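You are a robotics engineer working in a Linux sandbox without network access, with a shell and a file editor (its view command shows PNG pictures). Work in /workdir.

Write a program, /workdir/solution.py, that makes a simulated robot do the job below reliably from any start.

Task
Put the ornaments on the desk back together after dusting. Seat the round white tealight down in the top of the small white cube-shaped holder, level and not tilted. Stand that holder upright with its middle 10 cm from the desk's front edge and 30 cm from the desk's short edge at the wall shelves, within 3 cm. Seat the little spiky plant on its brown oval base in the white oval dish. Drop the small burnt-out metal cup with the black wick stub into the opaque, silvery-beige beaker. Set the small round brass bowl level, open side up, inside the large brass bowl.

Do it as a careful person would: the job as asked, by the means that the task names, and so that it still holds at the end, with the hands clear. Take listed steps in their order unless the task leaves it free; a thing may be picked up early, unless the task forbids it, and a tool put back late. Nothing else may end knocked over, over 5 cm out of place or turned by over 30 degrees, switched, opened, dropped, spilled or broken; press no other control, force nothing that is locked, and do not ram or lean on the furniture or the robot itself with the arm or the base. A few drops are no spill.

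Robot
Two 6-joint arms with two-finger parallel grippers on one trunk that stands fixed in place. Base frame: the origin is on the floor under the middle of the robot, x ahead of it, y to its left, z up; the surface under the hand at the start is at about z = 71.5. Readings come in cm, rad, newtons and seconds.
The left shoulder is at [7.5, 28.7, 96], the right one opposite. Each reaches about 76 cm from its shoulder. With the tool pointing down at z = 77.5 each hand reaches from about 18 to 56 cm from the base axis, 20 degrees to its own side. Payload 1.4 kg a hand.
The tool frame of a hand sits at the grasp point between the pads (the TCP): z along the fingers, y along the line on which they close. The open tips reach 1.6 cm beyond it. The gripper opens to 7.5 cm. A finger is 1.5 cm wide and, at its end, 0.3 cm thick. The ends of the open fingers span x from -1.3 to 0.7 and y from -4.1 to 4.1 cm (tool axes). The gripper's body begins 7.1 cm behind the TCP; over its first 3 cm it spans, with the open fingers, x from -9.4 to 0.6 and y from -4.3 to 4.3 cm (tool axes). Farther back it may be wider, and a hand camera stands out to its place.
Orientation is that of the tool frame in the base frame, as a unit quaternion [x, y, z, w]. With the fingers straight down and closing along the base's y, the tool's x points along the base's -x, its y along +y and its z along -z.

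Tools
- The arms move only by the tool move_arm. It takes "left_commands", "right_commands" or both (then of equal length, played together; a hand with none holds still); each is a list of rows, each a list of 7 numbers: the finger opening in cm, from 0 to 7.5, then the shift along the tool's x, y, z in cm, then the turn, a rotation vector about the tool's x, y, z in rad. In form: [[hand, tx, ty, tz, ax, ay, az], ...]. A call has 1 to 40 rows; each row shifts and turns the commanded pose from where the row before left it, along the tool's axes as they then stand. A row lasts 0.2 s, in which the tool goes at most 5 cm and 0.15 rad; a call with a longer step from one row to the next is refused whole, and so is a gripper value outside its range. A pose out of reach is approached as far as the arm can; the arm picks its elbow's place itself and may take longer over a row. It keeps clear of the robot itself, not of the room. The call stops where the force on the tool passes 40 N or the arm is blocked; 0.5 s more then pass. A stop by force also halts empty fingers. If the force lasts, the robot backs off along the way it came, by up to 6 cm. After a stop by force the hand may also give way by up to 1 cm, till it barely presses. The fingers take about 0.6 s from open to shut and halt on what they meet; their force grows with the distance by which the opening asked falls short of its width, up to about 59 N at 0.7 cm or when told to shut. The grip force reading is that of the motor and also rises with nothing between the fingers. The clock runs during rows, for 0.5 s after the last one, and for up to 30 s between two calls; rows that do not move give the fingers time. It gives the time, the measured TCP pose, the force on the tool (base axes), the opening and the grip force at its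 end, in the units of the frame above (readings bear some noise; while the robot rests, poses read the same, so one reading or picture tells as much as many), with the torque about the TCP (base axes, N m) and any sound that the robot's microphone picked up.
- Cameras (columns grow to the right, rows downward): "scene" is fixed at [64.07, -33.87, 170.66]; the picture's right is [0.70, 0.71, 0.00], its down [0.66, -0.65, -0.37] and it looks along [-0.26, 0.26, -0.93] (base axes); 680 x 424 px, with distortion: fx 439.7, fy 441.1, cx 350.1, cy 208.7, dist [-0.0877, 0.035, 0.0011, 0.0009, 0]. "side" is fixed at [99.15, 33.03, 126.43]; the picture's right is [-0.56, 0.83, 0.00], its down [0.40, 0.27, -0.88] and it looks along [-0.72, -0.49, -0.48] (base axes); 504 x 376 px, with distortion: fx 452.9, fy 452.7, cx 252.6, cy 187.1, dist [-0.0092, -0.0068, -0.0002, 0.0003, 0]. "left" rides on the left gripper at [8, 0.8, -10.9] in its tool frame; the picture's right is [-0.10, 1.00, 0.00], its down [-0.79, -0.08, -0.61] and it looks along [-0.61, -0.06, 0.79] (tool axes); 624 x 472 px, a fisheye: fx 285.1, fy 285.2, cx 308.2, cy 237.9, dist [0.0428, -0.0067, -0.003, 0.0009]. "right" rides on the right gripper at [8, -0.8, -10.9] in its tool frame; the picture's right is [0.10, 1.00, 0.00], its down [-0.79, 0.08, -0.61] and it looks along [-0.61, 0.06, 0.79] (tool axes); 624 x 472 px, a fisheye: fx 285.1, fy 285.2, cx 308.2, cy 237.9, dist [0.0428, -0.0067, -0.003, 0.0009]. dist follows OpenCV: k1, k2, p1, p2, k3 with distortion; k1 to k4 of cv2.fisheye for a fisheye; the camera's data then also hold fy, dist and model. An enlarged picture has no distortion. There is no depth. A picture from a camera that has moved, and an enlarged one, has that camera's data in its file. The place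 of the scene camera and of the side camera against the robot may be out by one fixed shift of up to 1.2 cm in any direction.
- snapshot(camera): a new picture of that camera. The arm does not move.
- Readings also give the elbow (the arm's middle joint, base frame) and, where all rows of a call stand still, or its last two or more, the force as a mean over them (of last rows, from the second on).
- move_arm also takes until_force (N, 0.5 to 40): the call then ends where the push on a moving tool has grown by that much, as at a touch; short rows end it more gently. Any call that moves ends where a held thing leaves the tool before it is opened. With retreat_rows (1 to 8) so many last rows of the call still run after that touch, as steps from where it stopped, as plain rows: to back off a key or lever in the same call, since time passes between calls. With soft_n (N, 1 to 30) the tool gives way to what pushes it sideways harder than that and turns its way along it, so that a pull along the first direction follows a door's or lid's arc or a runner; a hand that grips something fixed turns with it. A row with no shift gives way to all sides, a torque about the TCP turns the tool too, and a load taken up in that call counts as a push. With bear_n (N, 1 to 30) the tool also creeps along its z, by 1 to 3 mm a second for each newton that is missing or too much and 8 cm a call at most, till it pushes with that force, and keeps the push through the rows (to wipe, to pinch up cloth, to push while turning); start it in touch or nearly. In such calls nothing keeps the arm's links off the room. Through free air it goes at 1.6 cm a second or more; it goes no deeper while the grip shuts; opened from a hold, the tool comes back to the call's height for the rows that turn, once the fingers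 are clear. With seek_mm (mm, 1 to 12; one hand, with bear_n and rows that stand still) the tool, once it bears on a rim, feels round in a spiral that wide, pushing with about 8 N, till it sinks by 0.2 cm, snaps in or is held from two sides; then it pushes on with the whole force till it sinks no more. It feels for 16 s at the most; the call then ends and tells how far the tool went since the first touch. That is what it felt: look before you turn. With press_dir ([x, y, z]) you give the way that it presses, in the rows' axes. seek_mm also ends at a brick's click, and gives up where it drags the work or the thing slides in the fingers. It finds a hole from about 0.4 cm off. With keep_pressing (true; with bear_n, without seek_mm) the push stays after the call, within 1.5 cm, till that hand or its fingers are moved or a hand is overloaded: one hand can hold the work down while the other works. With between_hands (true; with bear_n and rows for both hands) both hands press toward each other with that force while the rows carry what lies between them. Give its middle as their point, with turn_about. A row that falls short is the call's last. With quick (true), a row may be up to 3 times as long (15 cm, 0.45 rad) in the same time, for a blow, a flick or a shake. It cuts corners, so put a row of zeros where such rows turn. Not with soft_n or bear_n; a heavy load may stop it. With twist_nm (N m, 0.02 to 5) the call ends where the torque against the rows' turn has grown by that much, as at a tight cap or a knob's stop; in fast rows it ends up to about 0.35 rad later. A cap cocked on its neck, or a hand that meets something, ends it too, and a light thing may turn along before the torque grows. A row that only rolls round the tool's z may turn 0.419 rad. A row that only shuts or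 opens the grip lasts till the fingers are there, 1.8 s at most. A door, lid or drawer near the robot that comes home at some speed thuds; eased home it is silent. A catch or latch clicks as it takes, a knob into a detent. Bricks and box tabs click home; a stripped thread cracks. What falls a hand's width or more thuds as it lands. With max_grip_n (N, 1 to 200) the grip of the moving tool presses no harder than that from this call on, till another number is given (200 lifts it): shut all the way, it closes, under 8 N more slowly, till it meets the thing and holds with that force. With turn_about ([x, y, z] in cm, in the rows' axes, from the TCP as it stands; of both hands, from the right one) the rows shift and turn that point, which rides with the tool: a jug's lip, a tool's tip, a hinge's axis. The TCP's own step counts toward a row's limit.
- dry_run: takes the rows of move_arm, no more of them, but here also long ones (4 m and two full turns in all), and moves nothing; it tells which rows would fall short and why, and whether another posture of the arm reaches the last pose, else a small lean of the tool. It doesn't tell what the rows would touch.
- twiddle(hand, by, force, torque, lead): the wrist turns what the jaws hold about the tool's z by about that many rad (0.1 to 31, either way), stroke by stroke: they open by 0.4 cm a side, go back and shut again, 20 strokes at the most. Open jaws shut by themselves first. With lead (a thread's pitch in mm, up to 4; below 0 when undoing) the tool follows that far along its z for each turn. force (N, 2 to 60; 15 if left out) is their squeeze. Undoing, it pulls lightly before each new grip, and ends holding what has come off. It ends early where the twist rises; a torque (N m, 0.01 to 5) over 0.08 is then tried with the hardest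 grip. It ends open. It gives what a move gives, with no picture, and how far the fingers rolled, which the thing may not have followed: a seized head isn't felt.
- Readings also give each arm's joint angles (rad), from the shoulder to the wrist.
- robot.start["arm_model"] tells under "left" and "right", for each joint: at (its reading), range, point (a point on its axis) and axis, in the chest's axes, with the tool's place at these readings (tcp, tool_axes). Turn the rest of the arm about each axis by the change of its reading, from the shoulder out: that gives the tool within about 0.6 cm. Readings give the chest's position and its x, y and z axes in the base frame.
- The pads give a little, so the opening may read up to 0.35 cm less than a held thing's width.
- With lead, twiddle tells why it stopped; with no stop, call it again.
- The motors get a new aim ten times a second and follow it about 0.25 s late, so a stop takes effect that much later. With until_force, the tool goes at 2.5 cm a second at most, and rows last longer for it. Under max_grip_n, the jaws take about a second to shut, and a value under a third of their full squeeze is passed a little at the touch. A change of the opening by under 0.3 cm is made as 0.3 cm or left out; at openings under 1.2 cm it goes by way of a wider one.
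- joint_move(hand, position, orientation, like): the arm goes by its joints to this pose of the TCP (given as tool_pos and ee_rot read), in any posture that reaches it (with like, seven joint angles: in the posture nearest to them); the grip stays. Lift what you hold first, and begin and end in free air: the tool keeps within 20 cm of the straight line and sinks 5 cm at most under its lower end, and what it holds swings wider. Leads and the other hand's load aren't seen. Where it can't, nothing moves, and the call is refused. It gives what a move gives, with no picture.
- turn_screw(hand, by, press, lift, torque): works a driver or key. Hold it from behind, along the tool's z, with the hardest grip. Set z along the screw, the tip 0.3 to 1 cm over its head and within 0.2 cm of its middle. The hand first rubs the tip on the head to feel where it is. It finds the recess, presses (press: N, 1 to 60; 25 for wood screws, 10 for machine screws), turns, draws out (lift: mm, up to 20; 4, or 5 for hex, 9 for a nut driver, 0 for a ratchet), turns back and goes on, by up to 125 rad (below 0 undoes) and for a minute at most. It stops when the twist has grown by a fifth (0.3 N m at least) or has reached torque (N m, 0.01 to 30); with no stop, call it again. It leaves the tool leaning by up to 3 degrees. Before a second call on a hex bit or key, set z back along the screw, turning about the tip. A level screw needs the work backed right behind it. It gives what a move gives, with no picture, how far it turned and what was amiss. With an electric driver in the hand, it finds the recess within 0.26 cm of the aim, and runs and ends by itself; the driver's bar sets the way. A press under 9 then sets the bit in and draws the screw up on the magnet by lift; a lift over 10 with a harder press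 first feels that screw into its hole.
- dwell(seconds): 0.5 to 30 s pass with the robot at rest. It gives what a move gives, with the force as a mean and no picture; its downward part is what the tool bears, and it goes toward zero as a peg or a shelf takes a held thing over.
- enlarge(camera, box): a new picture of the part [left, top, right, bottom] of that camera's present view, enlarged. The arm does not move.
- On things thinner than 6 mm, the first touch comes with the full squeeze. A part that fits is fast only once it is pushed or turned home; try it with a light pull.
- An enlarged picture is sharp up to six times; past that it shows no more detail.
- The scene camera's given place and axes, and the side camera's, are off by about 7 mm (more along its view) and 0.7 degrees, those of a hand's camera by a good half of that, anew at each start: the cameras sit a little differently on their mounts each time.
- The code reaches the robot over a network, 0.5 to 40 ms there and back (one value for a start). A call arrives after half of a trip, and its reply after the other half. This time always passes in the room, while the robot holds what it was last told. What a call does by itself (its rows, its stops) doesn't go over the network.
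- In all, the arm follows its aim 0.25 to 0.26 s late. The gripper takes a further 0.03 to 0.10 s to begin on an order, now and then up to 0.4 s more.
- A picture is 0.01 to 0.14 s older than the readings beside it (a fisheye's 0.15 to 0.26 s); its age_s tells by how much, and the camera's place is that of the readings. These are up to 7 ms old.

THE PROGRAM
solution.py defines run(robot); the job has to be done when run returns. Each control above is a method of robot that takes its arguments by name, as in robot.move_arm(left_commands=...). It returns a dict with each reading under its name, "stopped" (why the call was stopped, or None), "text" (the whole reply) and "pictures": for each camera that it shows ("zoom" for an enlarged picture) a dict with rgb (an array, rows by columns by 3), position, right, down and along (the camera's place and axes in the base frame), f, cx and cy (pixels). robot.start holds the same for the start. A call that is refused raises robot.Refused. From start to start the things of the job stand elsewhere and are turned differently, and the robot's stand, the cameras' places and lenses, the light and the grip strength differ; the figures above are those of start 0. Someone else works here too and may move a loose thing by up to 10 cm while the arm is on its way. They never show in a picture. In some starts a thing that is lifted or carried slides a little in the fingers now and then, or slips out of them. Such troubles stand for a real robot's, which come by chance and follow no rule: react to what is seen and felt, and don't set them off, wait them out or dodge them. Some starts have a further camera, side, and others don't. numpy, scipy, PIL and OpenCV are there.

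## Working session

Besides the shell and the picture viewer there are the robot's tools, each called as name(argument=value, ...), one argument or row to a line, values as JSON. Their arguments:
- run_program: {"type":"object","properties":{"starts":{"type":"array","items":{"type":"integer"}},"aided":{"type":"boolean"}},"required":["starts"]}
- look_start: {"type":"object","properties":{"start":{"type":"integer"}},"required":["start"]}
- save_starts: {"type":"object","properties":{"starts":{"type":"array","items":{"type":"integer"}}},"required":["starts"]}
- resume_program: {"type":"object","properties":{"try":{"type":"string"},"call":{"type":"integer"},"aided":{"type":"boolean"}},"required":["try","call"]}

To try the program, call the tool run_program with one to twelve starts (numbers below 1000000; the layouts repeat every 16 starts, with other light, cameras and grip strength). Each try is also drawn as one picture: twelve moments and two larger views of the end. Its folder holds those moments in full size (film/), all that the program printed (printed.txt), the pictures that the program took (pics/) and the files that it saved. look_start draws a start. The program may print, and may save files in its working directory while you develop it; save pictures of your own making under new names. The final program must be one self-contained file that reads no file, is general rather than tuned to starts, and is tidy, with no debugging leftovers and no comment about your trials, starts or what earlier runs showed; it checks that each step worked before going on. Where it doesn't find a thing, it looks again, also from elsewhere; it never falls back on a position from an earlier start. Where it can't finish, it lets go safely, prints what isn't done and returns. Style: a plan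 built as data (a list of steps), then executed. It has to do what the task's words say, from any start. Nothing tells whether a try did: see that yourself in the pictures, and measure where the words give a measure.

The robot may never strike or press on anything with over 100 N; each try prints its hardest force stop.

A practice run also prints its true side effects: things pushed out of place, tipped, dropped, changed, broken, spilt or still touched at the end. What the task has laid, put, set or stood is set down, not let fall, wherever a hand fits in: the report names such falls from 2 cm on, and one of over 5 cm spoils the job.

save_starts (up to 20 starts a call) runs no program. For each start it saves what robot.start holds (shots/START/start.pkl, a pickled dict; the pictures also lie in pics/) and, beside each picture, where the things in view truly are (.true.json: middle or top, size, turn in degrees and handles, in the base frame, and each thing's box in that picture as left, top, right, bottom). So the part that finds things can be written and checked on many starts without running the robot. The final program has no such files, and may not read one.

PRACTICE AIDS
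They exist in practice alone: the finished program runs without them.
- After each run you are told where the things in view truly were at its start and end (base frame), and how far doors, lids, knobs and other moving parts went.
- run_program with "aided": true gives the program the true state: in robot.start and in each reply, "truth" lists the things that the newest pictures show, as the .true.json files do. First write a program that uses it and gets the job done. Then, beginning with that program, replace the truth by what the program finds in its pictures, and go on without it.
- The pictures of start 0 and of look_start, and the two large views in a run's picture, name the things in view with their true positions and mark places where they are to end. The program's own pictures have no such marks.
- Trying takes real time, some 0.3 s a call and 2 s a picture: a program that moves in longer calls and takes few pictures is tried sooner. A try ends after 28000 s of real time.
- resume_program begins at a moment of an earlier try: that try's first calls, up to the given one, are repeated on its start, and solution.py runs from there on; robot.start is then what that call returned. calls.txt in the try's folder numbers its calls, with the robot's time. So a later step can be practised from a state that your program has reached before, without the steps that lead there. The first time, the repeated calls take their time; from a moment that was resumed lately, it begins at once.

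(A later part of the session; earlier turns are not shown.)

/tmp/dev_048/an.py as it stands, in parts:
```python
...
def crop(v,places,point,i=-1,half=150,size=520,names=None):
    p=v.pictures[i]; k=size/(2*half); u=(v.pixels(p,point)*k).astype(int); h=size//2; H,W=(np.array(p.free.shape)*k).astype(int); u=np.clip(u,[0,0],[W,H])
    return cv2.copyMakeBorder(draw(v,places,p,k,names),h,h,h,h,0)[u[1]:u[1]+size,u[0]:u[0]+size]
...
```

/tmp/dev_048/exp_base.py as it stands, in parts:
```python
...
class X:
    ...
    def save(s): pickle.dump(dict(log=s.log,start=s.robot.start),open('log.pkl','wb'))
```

run_program(
  starts=[2012,2013,2014,2015,3001,3002,3003,3004,3005,3006,3007,3008],
)

```text
start 2012: the program ran to its end; ended at 442 s after 261 calls; force stops 0; side effects: none; picture: runs/049_start2012/film.png
truly, at the start (base frame, cm): tealight middle [36.4, 7.8, 72.3], turned -77.0 degrees; tealight holder top [39.5, -7.9, 75.3], turned 143.0 degrees; tealight holder middle [39.5, -7.9, 74.5], turned 143.0 degrees; desk top [71.5, -40.0, 71.5], turned -90.0 degrees; air plant middle [34.8, 19.1, 77.2], turned -78.0 degrees; white dish top [51.3, 23.1, 72.1], turned 97.0 degrees; spent tealight middle [30.9, -15.6, 72.3], turned 164.0 degrees; candle glass middle [52.5, -2.9, 76.2], turned 87.0 degrees; small metal bowl middle [37.5, -29.0, 74.2], turned -90.0 degrees; metal bowl top [58.0, -29.0, 71.9], turned -90.0 degrees; oval dish middle [51.3, 23.1, 74.3], turned 97.0 degrees; large metal bowl middle [58.0, -29.0, 75.2], turned -90.0 degrees; massage ball middle [66.0, -6.0, 75.2], turned -90.0 degrees; massage ball middle [66.0, 2.0, 75.2], turned -90.0 degrees
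truly, at the end (base frame, cm): tealight middle [38.9, 4.2, 76.1], turned -34.0 degrees; tealight holder top [38.8, 4.3, 75.3], turned 150.0 degrees; tealight holder middle [38.8, 4.3, 74.5], turned 150.0 degrees; desk top [71.5, -40.0, 71.5], turned -90.0 degrees; air plant middle [51.8, 21.9, 77.8], turned -81.0 degrees; white dish top [51.2, 23.1, 72.1], turned 98.0 degrees; spent tealight middle [52.4, -3.0, 73.1], turned -121.0 degrees; candle glass middle [52.5, -2.9, 76.2], turned 87.0 degrees; small metal bowl middle [58.4, -29.3, 74.6], turned -55.0 degrees; metal bowl top [58.0, -29.0, 71.9], turned -90.0 degrees; timer dial middle [40.4, -81.6, 75.9], turned to 0.0 degrees (shut 0.0, open 270.0)
truly, parts that move: timer dial turns from 0 (shut) to 270 (open) degrees: 0 at the start, 0 to 0 on the way, 0 at the end
Setback: the plant is not seen at its place
All done.

start 2013: the program ran to its end; ended at 431 s after 256 calls; force stops 0; side effects: none; picture: runs/049_start2013/film.png
truly, at the start (base frame, cm): tealight middle [43.8, -4.3, 72.3], turned 103.0 degrees; tealight holder top [37.3, 6.5, 75.3], turned 90.0 degrees; tealight holder middle [37.3, 6.5, 74.5], turned 90.0 degrees; desk top [76.5, -35.0, 71.5], turned -90.0 degrees; air plant middle [42.0, 27.2, 77.2], turned -141.0 degrees; white dish top [55.0, 20.0, 72.1], turned -90.0 degrees; spent tealight middle [36.6, -3.3, 72.3], turned -5.0 degrees; candle glass middle [56.1, 1.0, 76.2], turned -76.0 degrees; small metal bowl middle [42.5, -24.0, 74.2], turned -90.0 degrees; metal bowl top [63.0, -24.0, 71.9], turned -90.0 degrees; oval dish middle [55.0, 20.0, 74.3], turned -90.0 degrees
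truly, at the end (base frame, cm): tealight middle [44.5, 9.6, 76.1], turned 68.0 degrees; tealight holder top [44.5, 9.5, 75.3], turned 61.0 degrees; tealight holder middle [44.5, 9.5, 74.5], turned 61.0 degrees; desk top [76.5, -35.0, 71.5], turned -90.0 degrees; air plant middle [55.7, 19.7, 77.8], turned -84.0 degrees; spent tealight middle [56.4, 1.1, 73.1], turned 9.0 degrees; candle glass middle [56.1, 1.0, 76.2], turned -76.0 degrees; small metal bowl middle [63.5, -23.9, 74.6], turned -42.0 degrees; metal bowl top [63.0, -24.0, 71.9], turned -90.0 degrees; timer dial middle [45.5, -76.5, 75.9], turned to 0.0 degrees (shut 0.0, open 270.0)
truly, parts that move: timer dial turns from 0 (shut) to 270 (open) degrees: 0 at the start, 0 to 0 on the way, 0 at the end
All done.

start 2014: the program ran to its end; ended at 439 s after 245 calls; force stops 0; side effects: none; picture: runs/049_start2014/film.png
truly, at the start (base frame, cm): tealight middle [31.0, 6.5, 72.3], turned 2.0 degrees; tealight holder top [29.9, -2.8, 75.3], turned 62.0 degrees; tealight holder middle [29.9, -2.8, 74.5], turned 62.0 degrees; air plant middle [32.3, 32.0, 77.2], turned 135.0 degrees; white dish top [45.0, 20.0, 72.1], turned -90.0 degrees; spent tealight middle [28.4, -11.5, 72.3], turned 2.0 degrees; candle glass middle [39.7, -5.2, 76.2], turned 92.0 degrees; small metal bowl middle [29.6, -33.0, 74.2], turned -89.0 degrees; metal bowl top [53.0, -24.0, 71.9], turned -90.0 degrees; oval dish middle [45.0, 20.0, 74.3], turned -90.0 degrees; large metal bowl middle [53.0, -24.0, 75.2], turned -90.0 degrees; massage ball middle [61.0, 7.0, 75.2], turned -90.0 degrees; massage ball middle [61.0, -1.0, 75.2], turned -90.0 degrees; ball tray middle [61.0, 3.0, 73.0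], turned -90.0 degrees; dumbbell middle [64.0, 20.0, 74.1], turned 5.0 degrees; dumbbell middle [63.0, 30.0, 74.1], turned -6.0 degrees
truly, at the end (base frame, cm): tealight middle [34.0, 10.0, 76.1], turned 1.0 degrees; tealight holder top [34.1, 10.1, 75.3], turned 61.0 degrees; tealight holder middle [34.1, 10.1, 74.5], turned 61.0 degrees; desk top [66.5, -35.0, 71.5], turned -90.0 degrees; air plant middle [44.6, 20.3, 77.8], turned 90.0 degrees; spent tealight middle [39.7, -5.1, 73.1], turned 2.0 degrees; candle glass middle [39.7, -5.2, 76.2], turned 92.0 degrees; small metal bowl middle [53.3, -23.9, 74.6], turned -140.0 degrees; metal bowl top [53.0, -24.0, 71.9], turned -90.0 degrees; timer dial middle [35.4, -76.6, 75.9], turned to 0.0 degrees (shut 0.0, open 270.0); stretch timer middle [35.0, -80.0, 73.3], turned -90.0 degrees; start key middle [33.7, -84.5, 75.1], slid to -0.0 (shut 0.0, open 0.2)
truly, parts that move: timer dial turns from 0 (shut) to 270 (open) degrees: 0 at the start, 0 to 0 on the way, 0 at the end; start key slides from 0 (shut) to 2 (open) mm: -0 at the start, -0 to -0 on the way, -0 at the end
All done.

start 2015: the program ran to its end; ended at 403 s after 226 calls; force stops 0; side effects: none; picture: runs/049_start2015/film.png
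truly, at the start (base frame, cm): tealight middle [43.0, 12.4, 72.3], turned -98.0 degrees; tealight holder top [41.8, 1.8, 75.3], turned 22.0 degrees; tealight holder middle [41.8, 1.8, 74.5], turned 22.0 degrees; desk top [76.5, -35.0, 71.5], turned -90.0 degrees; air plant middle [38.9, 28.7, 77.2], turned 53.0 degrees; white dish top [55.9, 14.2, 72.1], turned 93.0 degrees; spent tealight middle [45.4, -7.4, 72.3], turned 14.0 degrees; candle glass middle [54.7, -4.7, 76.2], turned 109.0 degrees; small metal bowl middle [41.8, -22.0, 74.2], turned -75.0 degrees; metal bowl top [63.0, -24.0, 71.9], turned -90.0 degrees; oval dish middle [55.9, 14.2, 74.3], turned 93.0 degrees; large metal bowl middle [63.0, -24.0, 75.2], turned -90.0 degrees
truly, at the end (base frame, cm): tealight middle [43.9, 9.7, 76.1], turned -137.0 degrees; tealight holder top [43.8, 9.8, 75.3], turned 15.0 degrees; tealight holder middle [43.8, 9.8, 74.5], turned 15.0 degrees; desk top [76.5, -35.0, 71.5], turned -90.0 degrees; air plant middle [56.4, 13.6, 77.8], turned -78.0 degrees; spent tealight middle [54.6, -4.9, 73.1], turned 21.0 degrees; candle glass middle [54.7, -4.7, 76.2], turned 109.0 degrees; small metal bowl middle [63.8, -24.6, 74.6], turned -36.0 degrees; metal bowl top [63.0, -24.0, 71.9], turned -90.0 degrees; timer dial middle [45.4, -76.6, 75.9], turned to 0.0 degrees (shut 0.0, open 270.0)
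truly, parts that move: timer dial turns from 0 (shut) to 270 (open) degrees: 0 at the start, 0 to 0 on the way, 0 at the end
All done.

start 3001: the program ran to its end; ended at 429 s after 244 calls; force stops 0; side effects: none; picture: runs/049_start3001/film.png
truly, at the start (base frame, cm): tealight middle [36.0, 4.9, 72.3], turned 128.0 degrees; tealight holder top [34.5, -6.8, 75.3], turned 98.0 degrees; tealight holder middle [34.5, -6.8, 74.5], turned 98.0 degrees; desk top [71.5, -40.0, 71.5], turned -90.0 degrees; air plant middle [36.0, 14.5, 77.2], turned 36.0 degrees; white dish top [51.3, 21.8, 72.1], turned -90.0 degrees; spent tealight middle [31.0, -15.6, 72.3], turned -149.0 degrees; candle glass middle [52.7, -7.9, 76.2], turned 129.0 degrees; small metal bowl middle [36.2, -30.2, 74.2], turned -161.0 degrees; metal bowl top [58.0, -29.0, 71.9], turned -90.0 degrees; oval dish middle [51.3, 21.8, 74.3], turned -90.0 degrees; large metal bowl middle [58.0, -29.0, 75.2], turned -90.0 degrees; massage ball middle [66.0, -6.0, 75.2], turned -90.0 degrees
truly, at the end (base frame, cm): tealight middle [39.2, 4.9, 76.1], turned 53.0 degrees; tealight holder top [39.1, 5.1, 75.3], turned -45.0 degrees; tealight holder middle [39.1, 5.1, 74.5], turned -45.0 degrees; desk top [71.5, -40.0, 71.5], turned -90.0 degrees; air plant middle [51.7, 21.4, 77.8], turned -89.0 degrees; spent tealight middle [52.6, -8.0, 73.1], turned -89.0 degrees; candle glass middle [52.7, -7.9, 76.2], turned 129.0 degrees; small metal bowl middle [58.2, -29.5, 74.6], turned -117.0 degrees; metal bowl top [58.0, -29.0, 71.9], turned -90.0 degrees; timer dial middle [40.4, -81.6, 75.9], turned to 0.0 degrees (shut 0.0, open 270.0)
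truly, parts that move: timer dial turns from 0 (shut) to 270 (open) degrees: 0 at the start, 0 to 0 on the way, 0 at the end
All done.

start 3002: the program ran to its end; ended at 503 s after 288 calls; force stops 0; side effects: none; picture: runs/049_start3002/film.png
truly, at the start (base frame, cm): tealight middle [36.7, 9.3, 72.3], turned 54.0 degrees; tealight holder top [31.5, -11.9, 75.3], turned -174.0 degrees; tealight holder middle [31.5, -11.9, 74.5], turned -174.0 degrees; desk top [71.5, -35.0, 71.5], turned -90.0 degrees; air plant middle [32.9, 29.2, 77.2], turned -110.0 degrees; white dish top [50.1, 28.4, 72.1], turned -107.0 degrees; spent tealight middle [39.2, -14.0, 72.3], turned -150.0 degrees; candle glass middle [48.3, -1.7, 76.2], turned 94.0 degrees; small metal bowl middle [36.0, -34.4, 74.2], turned 86.0 degrees; metal bowl top [58.0, -24.0, 71.9], turned -90.0 degrees; oval dish middle [50.1, 28.4, 74.3], turned -107.0 degrees; large metal bowl middle [58.0, -24.0, 75.2], turned -90.0 degrees; massage ball middle [66.0, 7.0, 75.2], turned -90.0 degrees
truly, at the end (base frame, cm): tealight middle [38.7, 10.2, 76.1], turned 36.0 degrees; tealight holder top [38.8, 10.0, 75.3], turned 167.0 degrees; tealight holder middle [38.8, 10.0, 74.5], turned 167.0 degrees; desk top [71.5, -35.0, 71.5], turned -90.0 degrees; air plant middle [50.4, 28.1, 77.8], turned -97.0 degrees; white dish top [50.1, 28.4, 72.1], turned -107.0 degrees; spent tealight middle [48.2, -1.7, 73.1], turned -95.0 degrees; candle glass middle [48.3, -1.7, 76.2], turned 94.0 degrees; small metal bowl middle [58.6, -23.7, 74.6], turned 48.0 degrees; metal bowl top [58.0, -24.0, 71.9], turned -90.0 degrees; timer dial middle [40.4, -76.6, 75.9], turned to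 0.0 degrees (shut 0.0, open 270.0); stretch timer middle [40.0, -80.0, 73.3], turned -90.0 degrees
truly, parts that move: timer dial turns from 0 (shut) to 270 (open) degrees: 0 at the start, 0 to 0 on the way, 0 at the end; start key slides from 0 (shut) to 2 (open) mm: -0 at the start, -0 to -0 on the way, -0 at the end
Setback: the left arm did not get there: stopped in row 5 (left hand): the held thing left the tool; the commanded pose is now the measured one
All done.

start 3003: the program ran to its end; ended at 422 s after 256 calls; force stops 0; side effects: none; picture: runs/049_start3003/film.png
truly, at the start (base frame, cm): tealight middle [37.7, 6.6, 72.3], turned 36.0 degrees; tealight holder top [39.4, -0.9, 75.3], turned 63.0 degrees; tealight holder middle [39.4, -0.9, 74.5], turned 63.0 degrees; desk top [76.5, -35.0, 71.5], turned -90.0 degrees; air plant middle [38.1, 30.1, 77.2], turned -115.0 degrees; white dish top [55.0, 20.0, 72.1], turned -90.0 degrees; spent tealight middle [36.1, -9.3, 72.3], turned 79.0 degrees; candle glass middle [50.1, -4.0, 76.2], turned 91.0 degrees; small metal bowl middle [42.5, -24.0, 74.2], turned -90.0 degrees; metal bowl top [63.0, -24.0, 71.9], turned -90.0 degrees; oval dish middle [55.0, 20.0, 74.3], turned -90.0 degrees
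truly, at the end (base frame, cm): tealight middle [44.4, 9.3, 76.1], turned 16.0 degrees; tealight holder top [44.3, 9.5, 75.3], turned 61.0 degrees; tealight holder middle [44.3, 9.5, 74.5], turned 61.0 degrees; desk top [76.5, -35.0, 71.5], turned -90.0 degrees; air plant middle [55.2, 19.6, 77.8], turned -89.0 degrees; spent tealight middle [50.2, -4.2, 73.1], turned 64.0 degrees; candle glass middle [50.1, -4.0, 76.2], turned 91.0 degrees; small metal bowl middle [63.6, -23.8, 74.6], turned -134.0 degrees; metal bowl top [63.0, -24.0, 71.9], turned -90.0 degrees; timer dial middle [45.4, -76.6, 75.9], turned to 0.0 degrees (shut 0.0, open 270.0)
truly, parts that move: timer dial turns from 0 (shut) to 270 (open) degrees: 0 at the start, 0 to 0 on the way, 0 at the end
All done.

start 3004: the program ran to its end; ended at 406 s after 230 calls; force stops 0; side effects: none; picture: runs/049_start3004/film.png
truly, at the start (base frame, cm): tealight middle [36.4, 7.8, 72.3], turned -77.0 degrees; tealight holder top [39.5, -7.9, 75.3], turned 143.0 degrees; tealight holder middle [39.5, -7.9, 74.5], turned 143.0 degrees; air plant middle [34.8, 19.1, 77.2], turned -78.0 degrees; white dish top [51.3, 23.1, 72.1], turned 97.0 degrees; spent tealight middle [30.9, -15.6, 72.3], turned 164.0 degrees; candle glass middle [52.5, -2.9, 76.2], turned 87.0 degrees; small metal bowl middle [37.5, -29.0, 74.2], turned -90.0 degrees; metal bowl top [58.0, -29.0, 71.9], turned -90.0 degrees; oval dish middle [51.3, 23.1, 74.3], turned 97.0 degrees; large metal bowl middle [58.0, -29.0, 75.2], turned -90.0 degrees; massage ball middle [66.0, -6.0, 75.2], turned -90.0 degrees; massage ball middle [66.0, 2.0, 75.2], turned -90.0 degrees
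truly, at the end (base frame, cm): tealight middle [38.6, 4.8, 76.1], turned -39.0 degrees; tealight holder top [38.7, 4.7, 75.3], turned 151.0 degrees; tealight holder middle [38.7, 4.7, 74.5], turned 151.0 degrees; desk top [71.5, -40.0, 71.5], turned -90.0 degrees; air plant middle [51.7, 22.9, 77.8], turned -82.0 degrees; spent tealight middle [52.3, -2.6, 73.1], turned -121.0 degrees; candle glass middle [52.5, -2.9, 76.2], turned 87.0 degrees; small metal bowl middle [57.7, -29.3, 74.6], turned -56.0 degrees; metal bowl top [57.9, -29.0, 71.9], turned -91.0 degrees; timer dial middle [40.4, -81.6, 75.9], turned to 0.0 degrees (shut 0.0, open 270.0)
truly, parts that move: timer dial turns from 0 (shut) to 270 (open) degrees: 0 at the start, 0 to 0 on the way, 0 at the end
All done.

start 3005: the program ran to its end; ended at 479 s after 286 calls; force stops 0; side effects: none; picture: runs/049_start3005/film.png
truly, at the start (base frame, cm): tealight middle [43.8, -4.3, 72.3], turned 103.0 degrees; tealight holder top [37.3, 6.5, 75.3], turned 90.0 degrees; tealight holder middle [37.3, 6.5, 74.5], turned 90.0 degrees; desk top [76.5, -35.0, 71.5], turned -90.0 degrees; air plant middle [42.0, 27.2, 77.2], turned -141.0 degrees; white dish top [55.0, 20.0, 72.1], turned -90.0 degrees; spent tealight middle [36.6, -3.3, 72.3], turned -5.0 degrees; candle glass middle [56.1, 1.0, 76.2], turned -76.0 degrees; small metal bowl middle [42.5, -24.0, 74.2], turned -90.0 degrees; metal bowl top [63.0, -24.0, 71.9], turned -90.0 degrees; oval dish middle [55.0, 20.0, 74.3], turned -90.0 degrees
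truly, at the end (base frame, cm): tealight middle [43.9, 10.1, 76.1], turned 67.0 degrees; tealight holder top [44.0, 10.1, 75.3], turned 62.0 degrees; tealight holder middle [44.0, 10.1, 74.5], turned 62.0 degrees; desk top [76.5, -35.0, 71.5], turned -90.0 degrees; air plant middle [55.6, 19.6, 77.8], turned -85.0 degrees; white dish top [55.0, 20.0, 72.1], turned -90.0 degrees; spent tealight middle [56.1, 1.2, 73.1], turned 9.0 degrees; candle glass middle [56.1, 1.0, 76.2], turned -76.0 degrees; small metal bowl middle [63.4, -23.9, 74.6], turned -52.0 degrees; metal bowl top [63.0, -24.0, 71.9], turned -90.0 degrees; timer dial middle [45.5, -76.5, 75.9], turned to 0.0 degrees (shut 0.0, open 270.0)
truly, parts that move: timer dial turns from 0 (shut) to 270 (open) degrees: 0 at the start, 0 to 0 on the way, 0 at the end
Setback: the right arm did not get there: stopped in row 13 (right hand): the held thing left the tool; the commanded pose is now the measured one
All done.

start 3006: the program ran to its end; ended at 428 s after 245 calls; force stops 0; side effects: none; picture: runs/049_start3006/film.png
truly, at the start (base frame, cm): tealight middle [31.0, 6.5, 72.3], turned 2.0 degrees; tealight holder top [29.9, -2.8, 75.3], turned 62.0 degrees; tealight holder middle [29.9, -2.8, 74.5], turned 62.0 degrees; desk top [66.5, -35.0, 71.5], turned -90.0 degrees; air plant middle [32.3, 32.0, 77.2], turned 135.0 degrees; white dish top [45.0, 20.0, 72.1], turned -90.0 degrees; spent tealight middle [28.4, -11.5, 72.3], turned 2.0 degrees; candle glass middle [39.7, -5.2, 76.2], turned 92.0 degrees; small metal bowl middle [29.6, -33.0, 74.2], turned -89.0 degrees; metal bowl top [53.0, -24.0, 71.9], turned -90.0 degrees; oval dish middle [45.0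, 20.0, 74.3], turned -90.0 degrees; large metal bowl middle [53.0, -24.0, 75.2], turned -90.0 degrees; massage ball middle [61.0, -1.0, 75.2], turned -90.0 degrees; massage ball middle [61.0, 7.0, 75.2], turned -90.0 degrees; ball tray middle [61.0, 3.0, 73.0], turned -90.0 degrees
truly, at the end (base frame, cm): tealight middle [34.2, 10.1, 76.1], turned -14.0 degrees; tealight holder top [34.2, 10.1, 75.3], turned 59.0 degrees; tealight holder middle [34.2, 10.1, 74.5], turned 59.0 degrees; desk top [66.5, -35.0, 71.5], turned -90.0 degrees; air plant middle [45.5, 20.2, 77.8], turned 88.0 degrees; spent tealight middle [39.8, -5.1, 73.1], turned 2.0 degrees; candle glass middle [39.7, -5.2, 76.2], turned 92.0 degrees; small metal bowl middle [53.6, -23.7, 74.6], turned -135.0 degrees; metal bowl top [53.0, -24.0, 71.9], turned -90.0 degrees; timer dial middle [35.4, -76.6, 75.9], turned to 0.0 degrees (shut 0.0, open 270.0); stretch timer middle [35.0, -80.0, 73.3], turned -90.0 degrees; start key middle [33.7, -84.5, 75.1], slid to -0.0 (shut 0.0, open 0.2)
truly, parts that move: timer dial turns from 0 (shut) to 270 (open) degrees: 0 at the start, 0 to 0 on the way, 0 at the end; start key slides from 0 (shut) to 2 (open) mm: -0 at the start, -0 to -0 on the way, -0 at the end
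All done.

start 3007: the program ran to its end; ended at 432 s after 238 calls; force stops 0; side effects: none; picture: runs/049_start3007/film.png
truly, at the start (base frame, cm): tealight middle [43.0, 12.4, 72.3], turned -98.0 degrees; tealight holder top [41.8, 1.8, 75.3], turned 22.0 degrees; tealight holder middle [41.8, 1.8, 74.5], turned 22.0 degrees; desk top [76.5, -35.0, 71.5], turned -90.0 degrees; air plant middle [38.9, 28.7, 77.2], turned 53.0 degrees; white dish top [55.9, 14.2, 72.1], turned 93.0 degrees; spent tealight middle [45.4, -7.4, 72.3], turned 14.0 degrees; candle glass middle [54.7, -4.7, 76.2], turned 109.0 degrees; small metal bowl middle [41.8, -22.0, 74.2], turned -75.0 degrees; metal bowl top [63.0, -24.0, 71.9], turned -90.0 degrees; oval dish middle [55.9, 14.2, 74.3], turned 93.0 degrees
truly, at the end (base frame, cm): tealight middle [44.4, 9.3, 76.1], turned -121.0 degrees; tealight holder top [44.3, 9.4, 75.3], turned 16.0 degrees; tealight holder middle [44.3, 9.4, 74.5], turned 16.0 degrees; desk top [76.5, -35.0, 71.5], turned -90.0 degrees; air plant middle [56.3, 13.5, 77.8], turned -96.0 degrees; white dish top [55.9, 14.2, 72.1], turned 93.0 degrees; spent tealight middle [54.5, -4.9, 73.1], turned 22.0 degrees; candle glass middle [54.7, -4.7, 76.2], turned 109.0 degrees; small metal bowl middle [63.3, -24.3, 74.6], turned -33.0 degrees; metal bowl top [63.0, -24.0, 71.9], turned -90.0 degrees; timer dial middle [45.5, -76.5, 75.9], turned to 0.0 degrees (shut 0.0, open 270.0)
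truly, parts that move: timer dial turns from 0 (shut) to 270 (open) degrees: 0 at the start, 0 to 0 on the way, 0 at the end
All done.

start 3008: the program ran to its end; ended at 413 s after 230 calls; force stops 0; side effects: none; picture: runs/049_start3008/film.png
truly, at the start (base frame, cm): tealight middle [51.4, 0.8, 72.3], turned 65.0 degrees; tealight holder top [33.1, -0.3, 75.3], turned -137.0 degrees; tealight holder middle [33.1, -0.3, 74.5], turned -137.0 degrees; desk top [71.5, -40.0, 71.5], turned -90.0 degrees; air plant middle [33.7, 16.9, 77.2], turned -164.0 degrees; white dish top [50.0, 15.0, 72.1], turned -90.0 degrees; spent tealight middle [34.6, -14.8, 72.3], turned 110.0 degrees; candle glass middle [48.0, -10.8, 76.2], turned 127.0 degrees; small metal bowl middle [35.4, -41.9, 74.2], turned -177.0 degrees; metal bowl top [58.0, -29.0, 71.9], turned -90.0 degrees; oval dish middle [50.0, 15.0, 74.3], turned -90.0 degrees; large metal bowl middle [58.0, -29.0, 75.2], turned -90.0 degrees; massage ball middle [66.0, -6.0, 75.2], turned -90.0 degrees
truly, at the end (base frame, cm): tealight middle [39.5, 4.7, 76.1], turned 52.0 degrees; tealight holder top [39.3, 4.7, 75.3], turned 150.0 degrees; tealight holder middle [39.3, 4.7, 74.5], turned 150.0 degrees; desk top [71.5, -40.0, 71.5], turned -90.0 degrees; air plant middle [49.9, 15.0, 77.8], turned -92.0 degrees; white dish top [50.0, 15.0, 72.1], turned -90.0 degrees; spent tealight middle [48.4, -10.0, 73.1], turned 110.0 degrees; candle glass middle [48.0, -10.8, 76.2], turned 127.0 degrees; small metal bowl middle [58.6, -28.8, 74.6], turned 149.0 degrees; metal bowl top [58.0, -29.0, 71.9], turned -90.0 degrees; timer dial middle [40.4, -81.6, 75.9], turned to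 0.0 degrees (shut 0.0, open 270.0)
truly, parts that move: timer dial turns from 0 (shut) to 270 (open) degrees: 0 at the start, 0 to 0 on the way, 0 at the end; start key slides from 0 (shut) to 2 (open) mm: -0 at the start, -0 to -0 on the way, -0 at the end
All done.
```

```bash
cd /workdir; ls runs/049_start2012 runs/049_start2012/film; python - <<'E'
from PIL import Image, ImageDraw
import glob
ds=sorted(glob.glob('runs/049_start*'))
im=Image.open(ds[0]+'/film.png'); print(im.size)
for d in ds[:1]:
    for f in sorted(glob.glob(d+'/film/*')): print(f, Image.open(f).size)
E
for s in 2012 3002 3005; do echo == $s; cat runs/049_start$s/printed.txt; done
```

```text
runs/049_start2012:
calls.txt
film
film.png
pics
printed.txt
solution.py

runs/049_start2012/film:
00_0s.png
01_35s.png
02_61s.png
03_86s.png
04_107s.png
05_147s.png
06_178s.png
07_212s.png
08_267s.png
09_319s.png
10_384s.png
11_442s.png
(1280, 1000)
runs/049_start2012/film/00_0s.png (640, 400)
runs/049_start2012/film/01_35s.png (640, 400)
runs/049_start2012/film/02_61s.png (640, 400)
runs/049_start2012/film/03_86s.png (640, 400)
runs/049_start2012/film/04_107s.png (640, 400)
runs/049_start2012/film/05_147s.png (640, 400)
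runs/049_start2012/film/06_178s.png (640, 400)
runs/049_start2012/film/07_212s.png (640, 400)
runs/049_start2012/film/08_267s.png (640, 400)
runs/049_start2012/film/09_319s.png (640, 400)
runs/049_start2012/film/10_384s.png (640, 400)
runs/049_start2012/film/11_442s.png (640, 400)
== 2012
Setback: the plant is not seen at its place
All done.
== 3002
Setback: the left arm did not get there: stopped in row 5 (left hand): the held thing left the tool; the commanded pose is now the measured one
All done.
== 3005
Setback: the right arm did not get there: stopped in row 13 (right hand): the held thing left the tool; the commanded pose is now the measured one
All done.
```

View /workdir/runs/049_start2012/film.png

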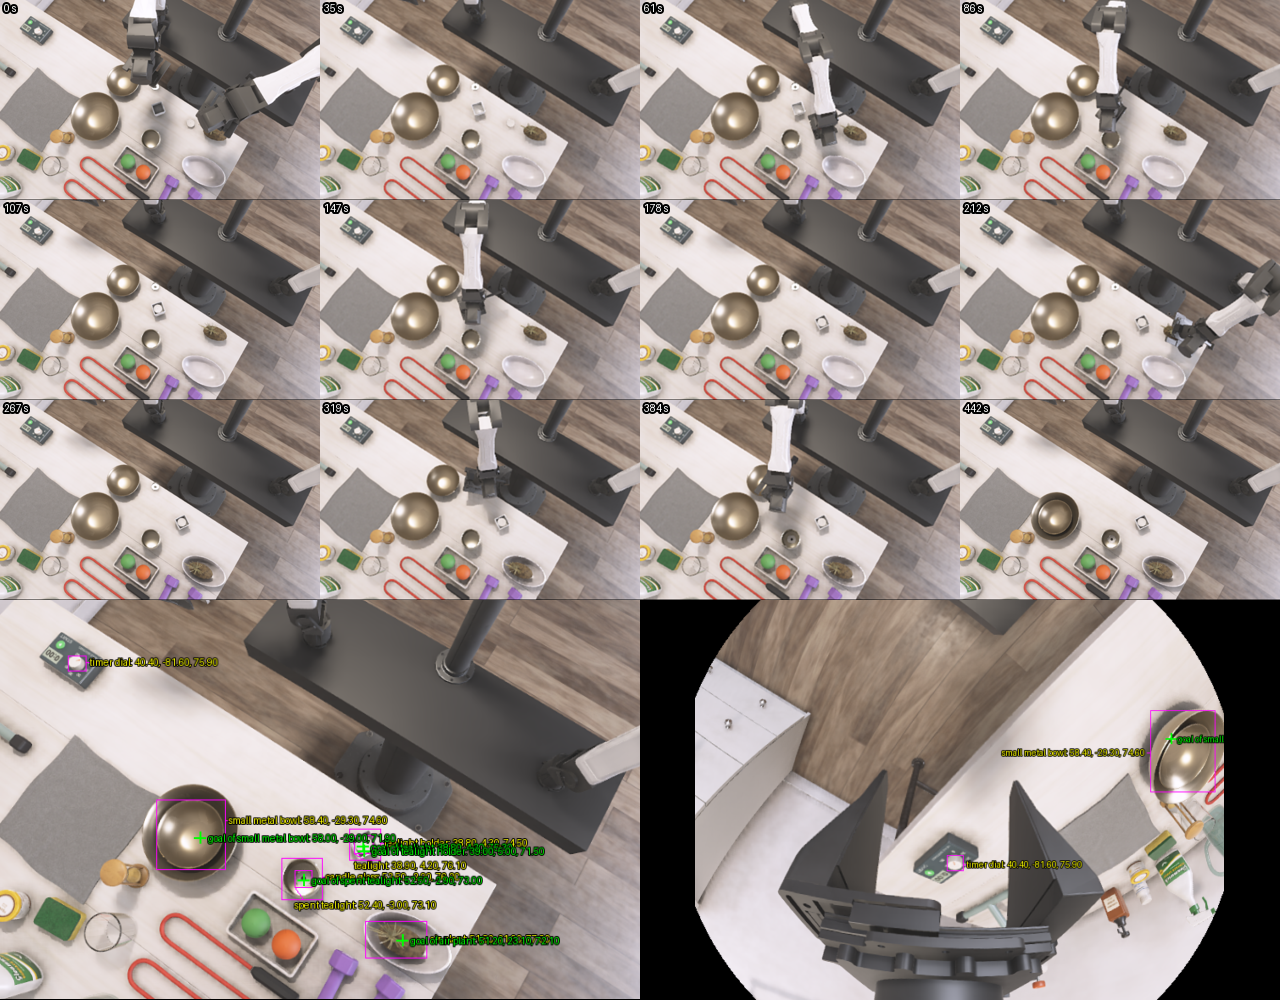

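```bash
cd /workdir; awk '{print substr($0,1,110)}' runs/049_start2012/calls.txt | sed -n '125,175p'; grep -n "is not seen at its place" -B22 -A12 solution.py | sed -n 1,90p
python - <<'E'
from PIL import Image, ImageDraw
import glob
ds=sorted(glob.glob('runs/049_start*'))
W=Image.new('RGB',(1280,3*330))
W=Image.new('RGB',(3*480,4*300))
for i,d in enumerate(ds):
    f=sorted(glob.glob(d+'/film/*'))[-1]
    im=Image.open(f).convert('RGB').crop((100,130,532,400)).resize((480,300),Image.LANCZOS)
    ImageDraw.Draw(im).text((4,4),d[-4:],fill=(255,255,0))
    W.paste(im,((i%3)*480,(i//3)*300))
W.save('pics/ends049.png')
E
```

```text
125 229.9 s move_arm
126 229.9 s snapshot
127 233.4 s move_arm
128 233.5 s snapshot
129 236.1 s move_arm
130 237.4 s move_arm
131 237.5 s snapshot
132 240.8 s move_arm
133 240.9 s snapshot
134 243.9 s move_arm
135 243.9 s snapshot
136 245.9 s move_arm
137 249.4 s move_arm
138 250.4 s move_arm
139 254.5 s move_arm
140 254.5 s snapshot
141 255.2 s enlarge
142 256.6 s move_arm
143 258.1 s move_arm
144 259.2 s dwell
145 266.6 s move_arm
146 266.6 s snapshot
147 266.6 s enlarge
148 266.7 s enlarge
149 266.7 s enlarge
150 266.7 s enlarge
151 266.8 s enlarge
152 266.8 s enlarge
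153 266.8 s enlarge
154 266.9 s enlarge
155 274.9 s move_arm
156 279.4 s move_arm
157 279.4 s snapshot
158 279.9 s enlarge
159 285.5 s move_arm
160 285.5 s snapshot
161 285.5 s enlarge
162 285.6 s enlarge
163 285.6 s enlarge
164 285.6 s enlarge
165 285.7 s enlarge
166 285.7 s enlarge
167 285.8 s enlarge
168 285.8 s enlarge
169 297.5 s move_arm
170 301.8 s move_arm
171 301.8 s snapshot
172 305.1 s move_arm
173 305.1 s snapshot
174 308.5 s move_arm
175 308.6 s snapshot
1736-        self.dropped.discard(step.thing)
1737-        self.let_go(arm, step)
1738-
1739-    def let_go(self, arm, step):
1740-        """Open the fingers and take the hand up and away."""
1741-        opening, arm.load = arm.opening or min(WIDE_OPEN, max(step.width, arm.gap) + 1.2), {}
1742-        for _ in range(5):
1743-            arm.grip(opening)
1744-            if arm.gap > opening - 0.25:
1745-                break
1746-            arm.grip(max(arm.gap - 0.35, 0))      # fingers that spread within a container would lift it
1747-            arm.follow([shifted(arm.tool, 0.6 * way_out(arm.tool))], 1.0)
1748-        out = shifted(arm.tool, 3.5 * way_out(arm.tool))
1749-        arm.follow([out, self.hover(arm, out, 2)], 1.5)
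1750-
1751-    def inspect(self, step):
1752-        """Look from above at how the thing, and what it holds, has come to rest."""
1753-        point = anchor(step, self.places)[:3, 3]
1754-        view = self.look_down(point)
1755-        for name in self.map.with_riders(step.thing):
1756-            if not (view and self.map.find_near(view, name, point, reach=3, least=CONFIRMED)):
1757-                self.map.contents.pop(name, None)
1758:                raise Trouble(f"the {name} is not seen at its place")
1759-        if not self.done(step):
1760-            raise Trouble(f"the {step.thing} does not sit right")
1761-
1762-    def move_thing(self, step):
1763-        self.step = step
1764-        self.place(self.take(step), step)
1765-        self.inspect(step)
1766-
1767-    def do(self, step):
1768-        self.tried[step.text] += 1
1769-        for name in SEARCH_ORDER:
1770-            needed = name in (step.target, step.thing)
```

View /workdir/pics/ends049.png

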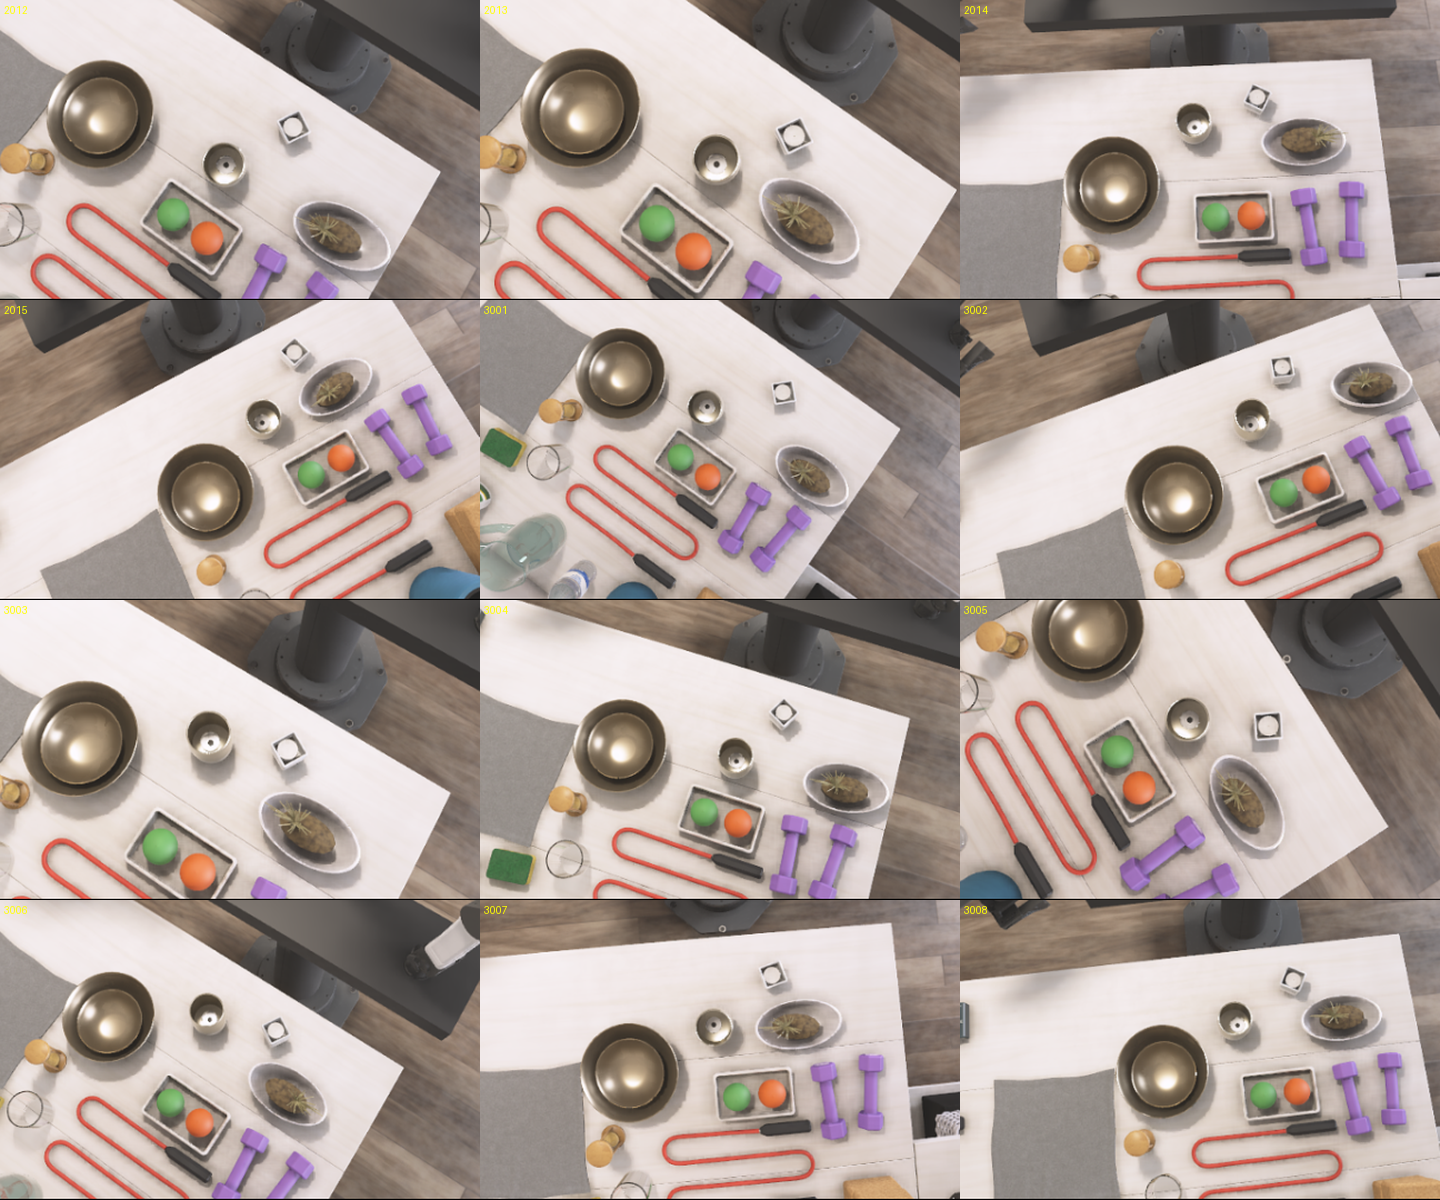

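```bash
cd /workdir; python - <<'E'
from PIL import Image
a=Image.open('runs/049_start3002/film.png').crop((0,0,1280,600)); b=Image.open('runs/049_start3005/film.png').crop((0,0,1280,600))
W=Image.new('RGB',(1280,1210),(255,0,0)); W.paste(a,(0,0)); W.paste(b,(0,610)); W.save('pics/slips049.png')
E
for s in 3002 3005; do echo == $s; grep -n -i -v -E "s (move_arm|snapshot|enlarge|dwell)$" runs/049_start$s/calls.txt | head; done; ls runs/049_start3002/pics | head -100 | tr '\n' ' '
```

```text
== 3002
== 3005
000_left.json 000_left.png 000_right.json 000_right.png 000_scene.json 000_scene.png 000_side.json 000_side.png 001_left.json 001_left.png 005_scene.json 005_scene.png 006_scene.json 006_scene.png 007_zoom.json 007_zoom.png 008_zoom.json 008_zoom.png 009_zoom.json 009_zoom.png 010_zoom.json 010_zoom.png 011_zoom.json 011_zoom.png 012_zoom.json 012_zoom.png 016_left.json 016_left.png 019_left.json 019_left.png 021_left.json 021_left.png 024_left.json 024_left.png 026_left.json 026_left.png 034_left.json 034_left.png 035_zoom.json 035_zoom.png 037_left.json 037_left.png 038_zoom.json 038_zoom.png 041_left.json 041_left.png 045_left.json 045_left.png 051_left.json 051_left.png 052_zoom.json 052_zoom.png 057_left.json 057_left.png 058_zoom.json 058_zoom.png 066_left.json 066_left.png 067_zoom.json 067_zoom.png 073_left.json 073_left.png 074_zoom.json 074_zoom.png 077_scene.json 077_scene.png 078_zoom.json 078_zoom.png 079_zoom.json 079_zoom.png 080_zoom.json 080_zoom.png 081_zoom.json 081_zoom.png 082_zoom.json 082_zoom.png 083_zoom.json 083_zoom.png 088_left.json 088_left.png 090_left.json 090_left.png 094_left.json 094_left.png 101_left.json 101_left.png 103_left.json 103_left.png 106_left.json 106_left.png 108_left.json 108_left.png 116_scene.json 116_scene.png 117_zoom.json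 117_zoom.png 118_zoom.json 118_zoom.png 119_zoom.json 119_zoom.png 
```

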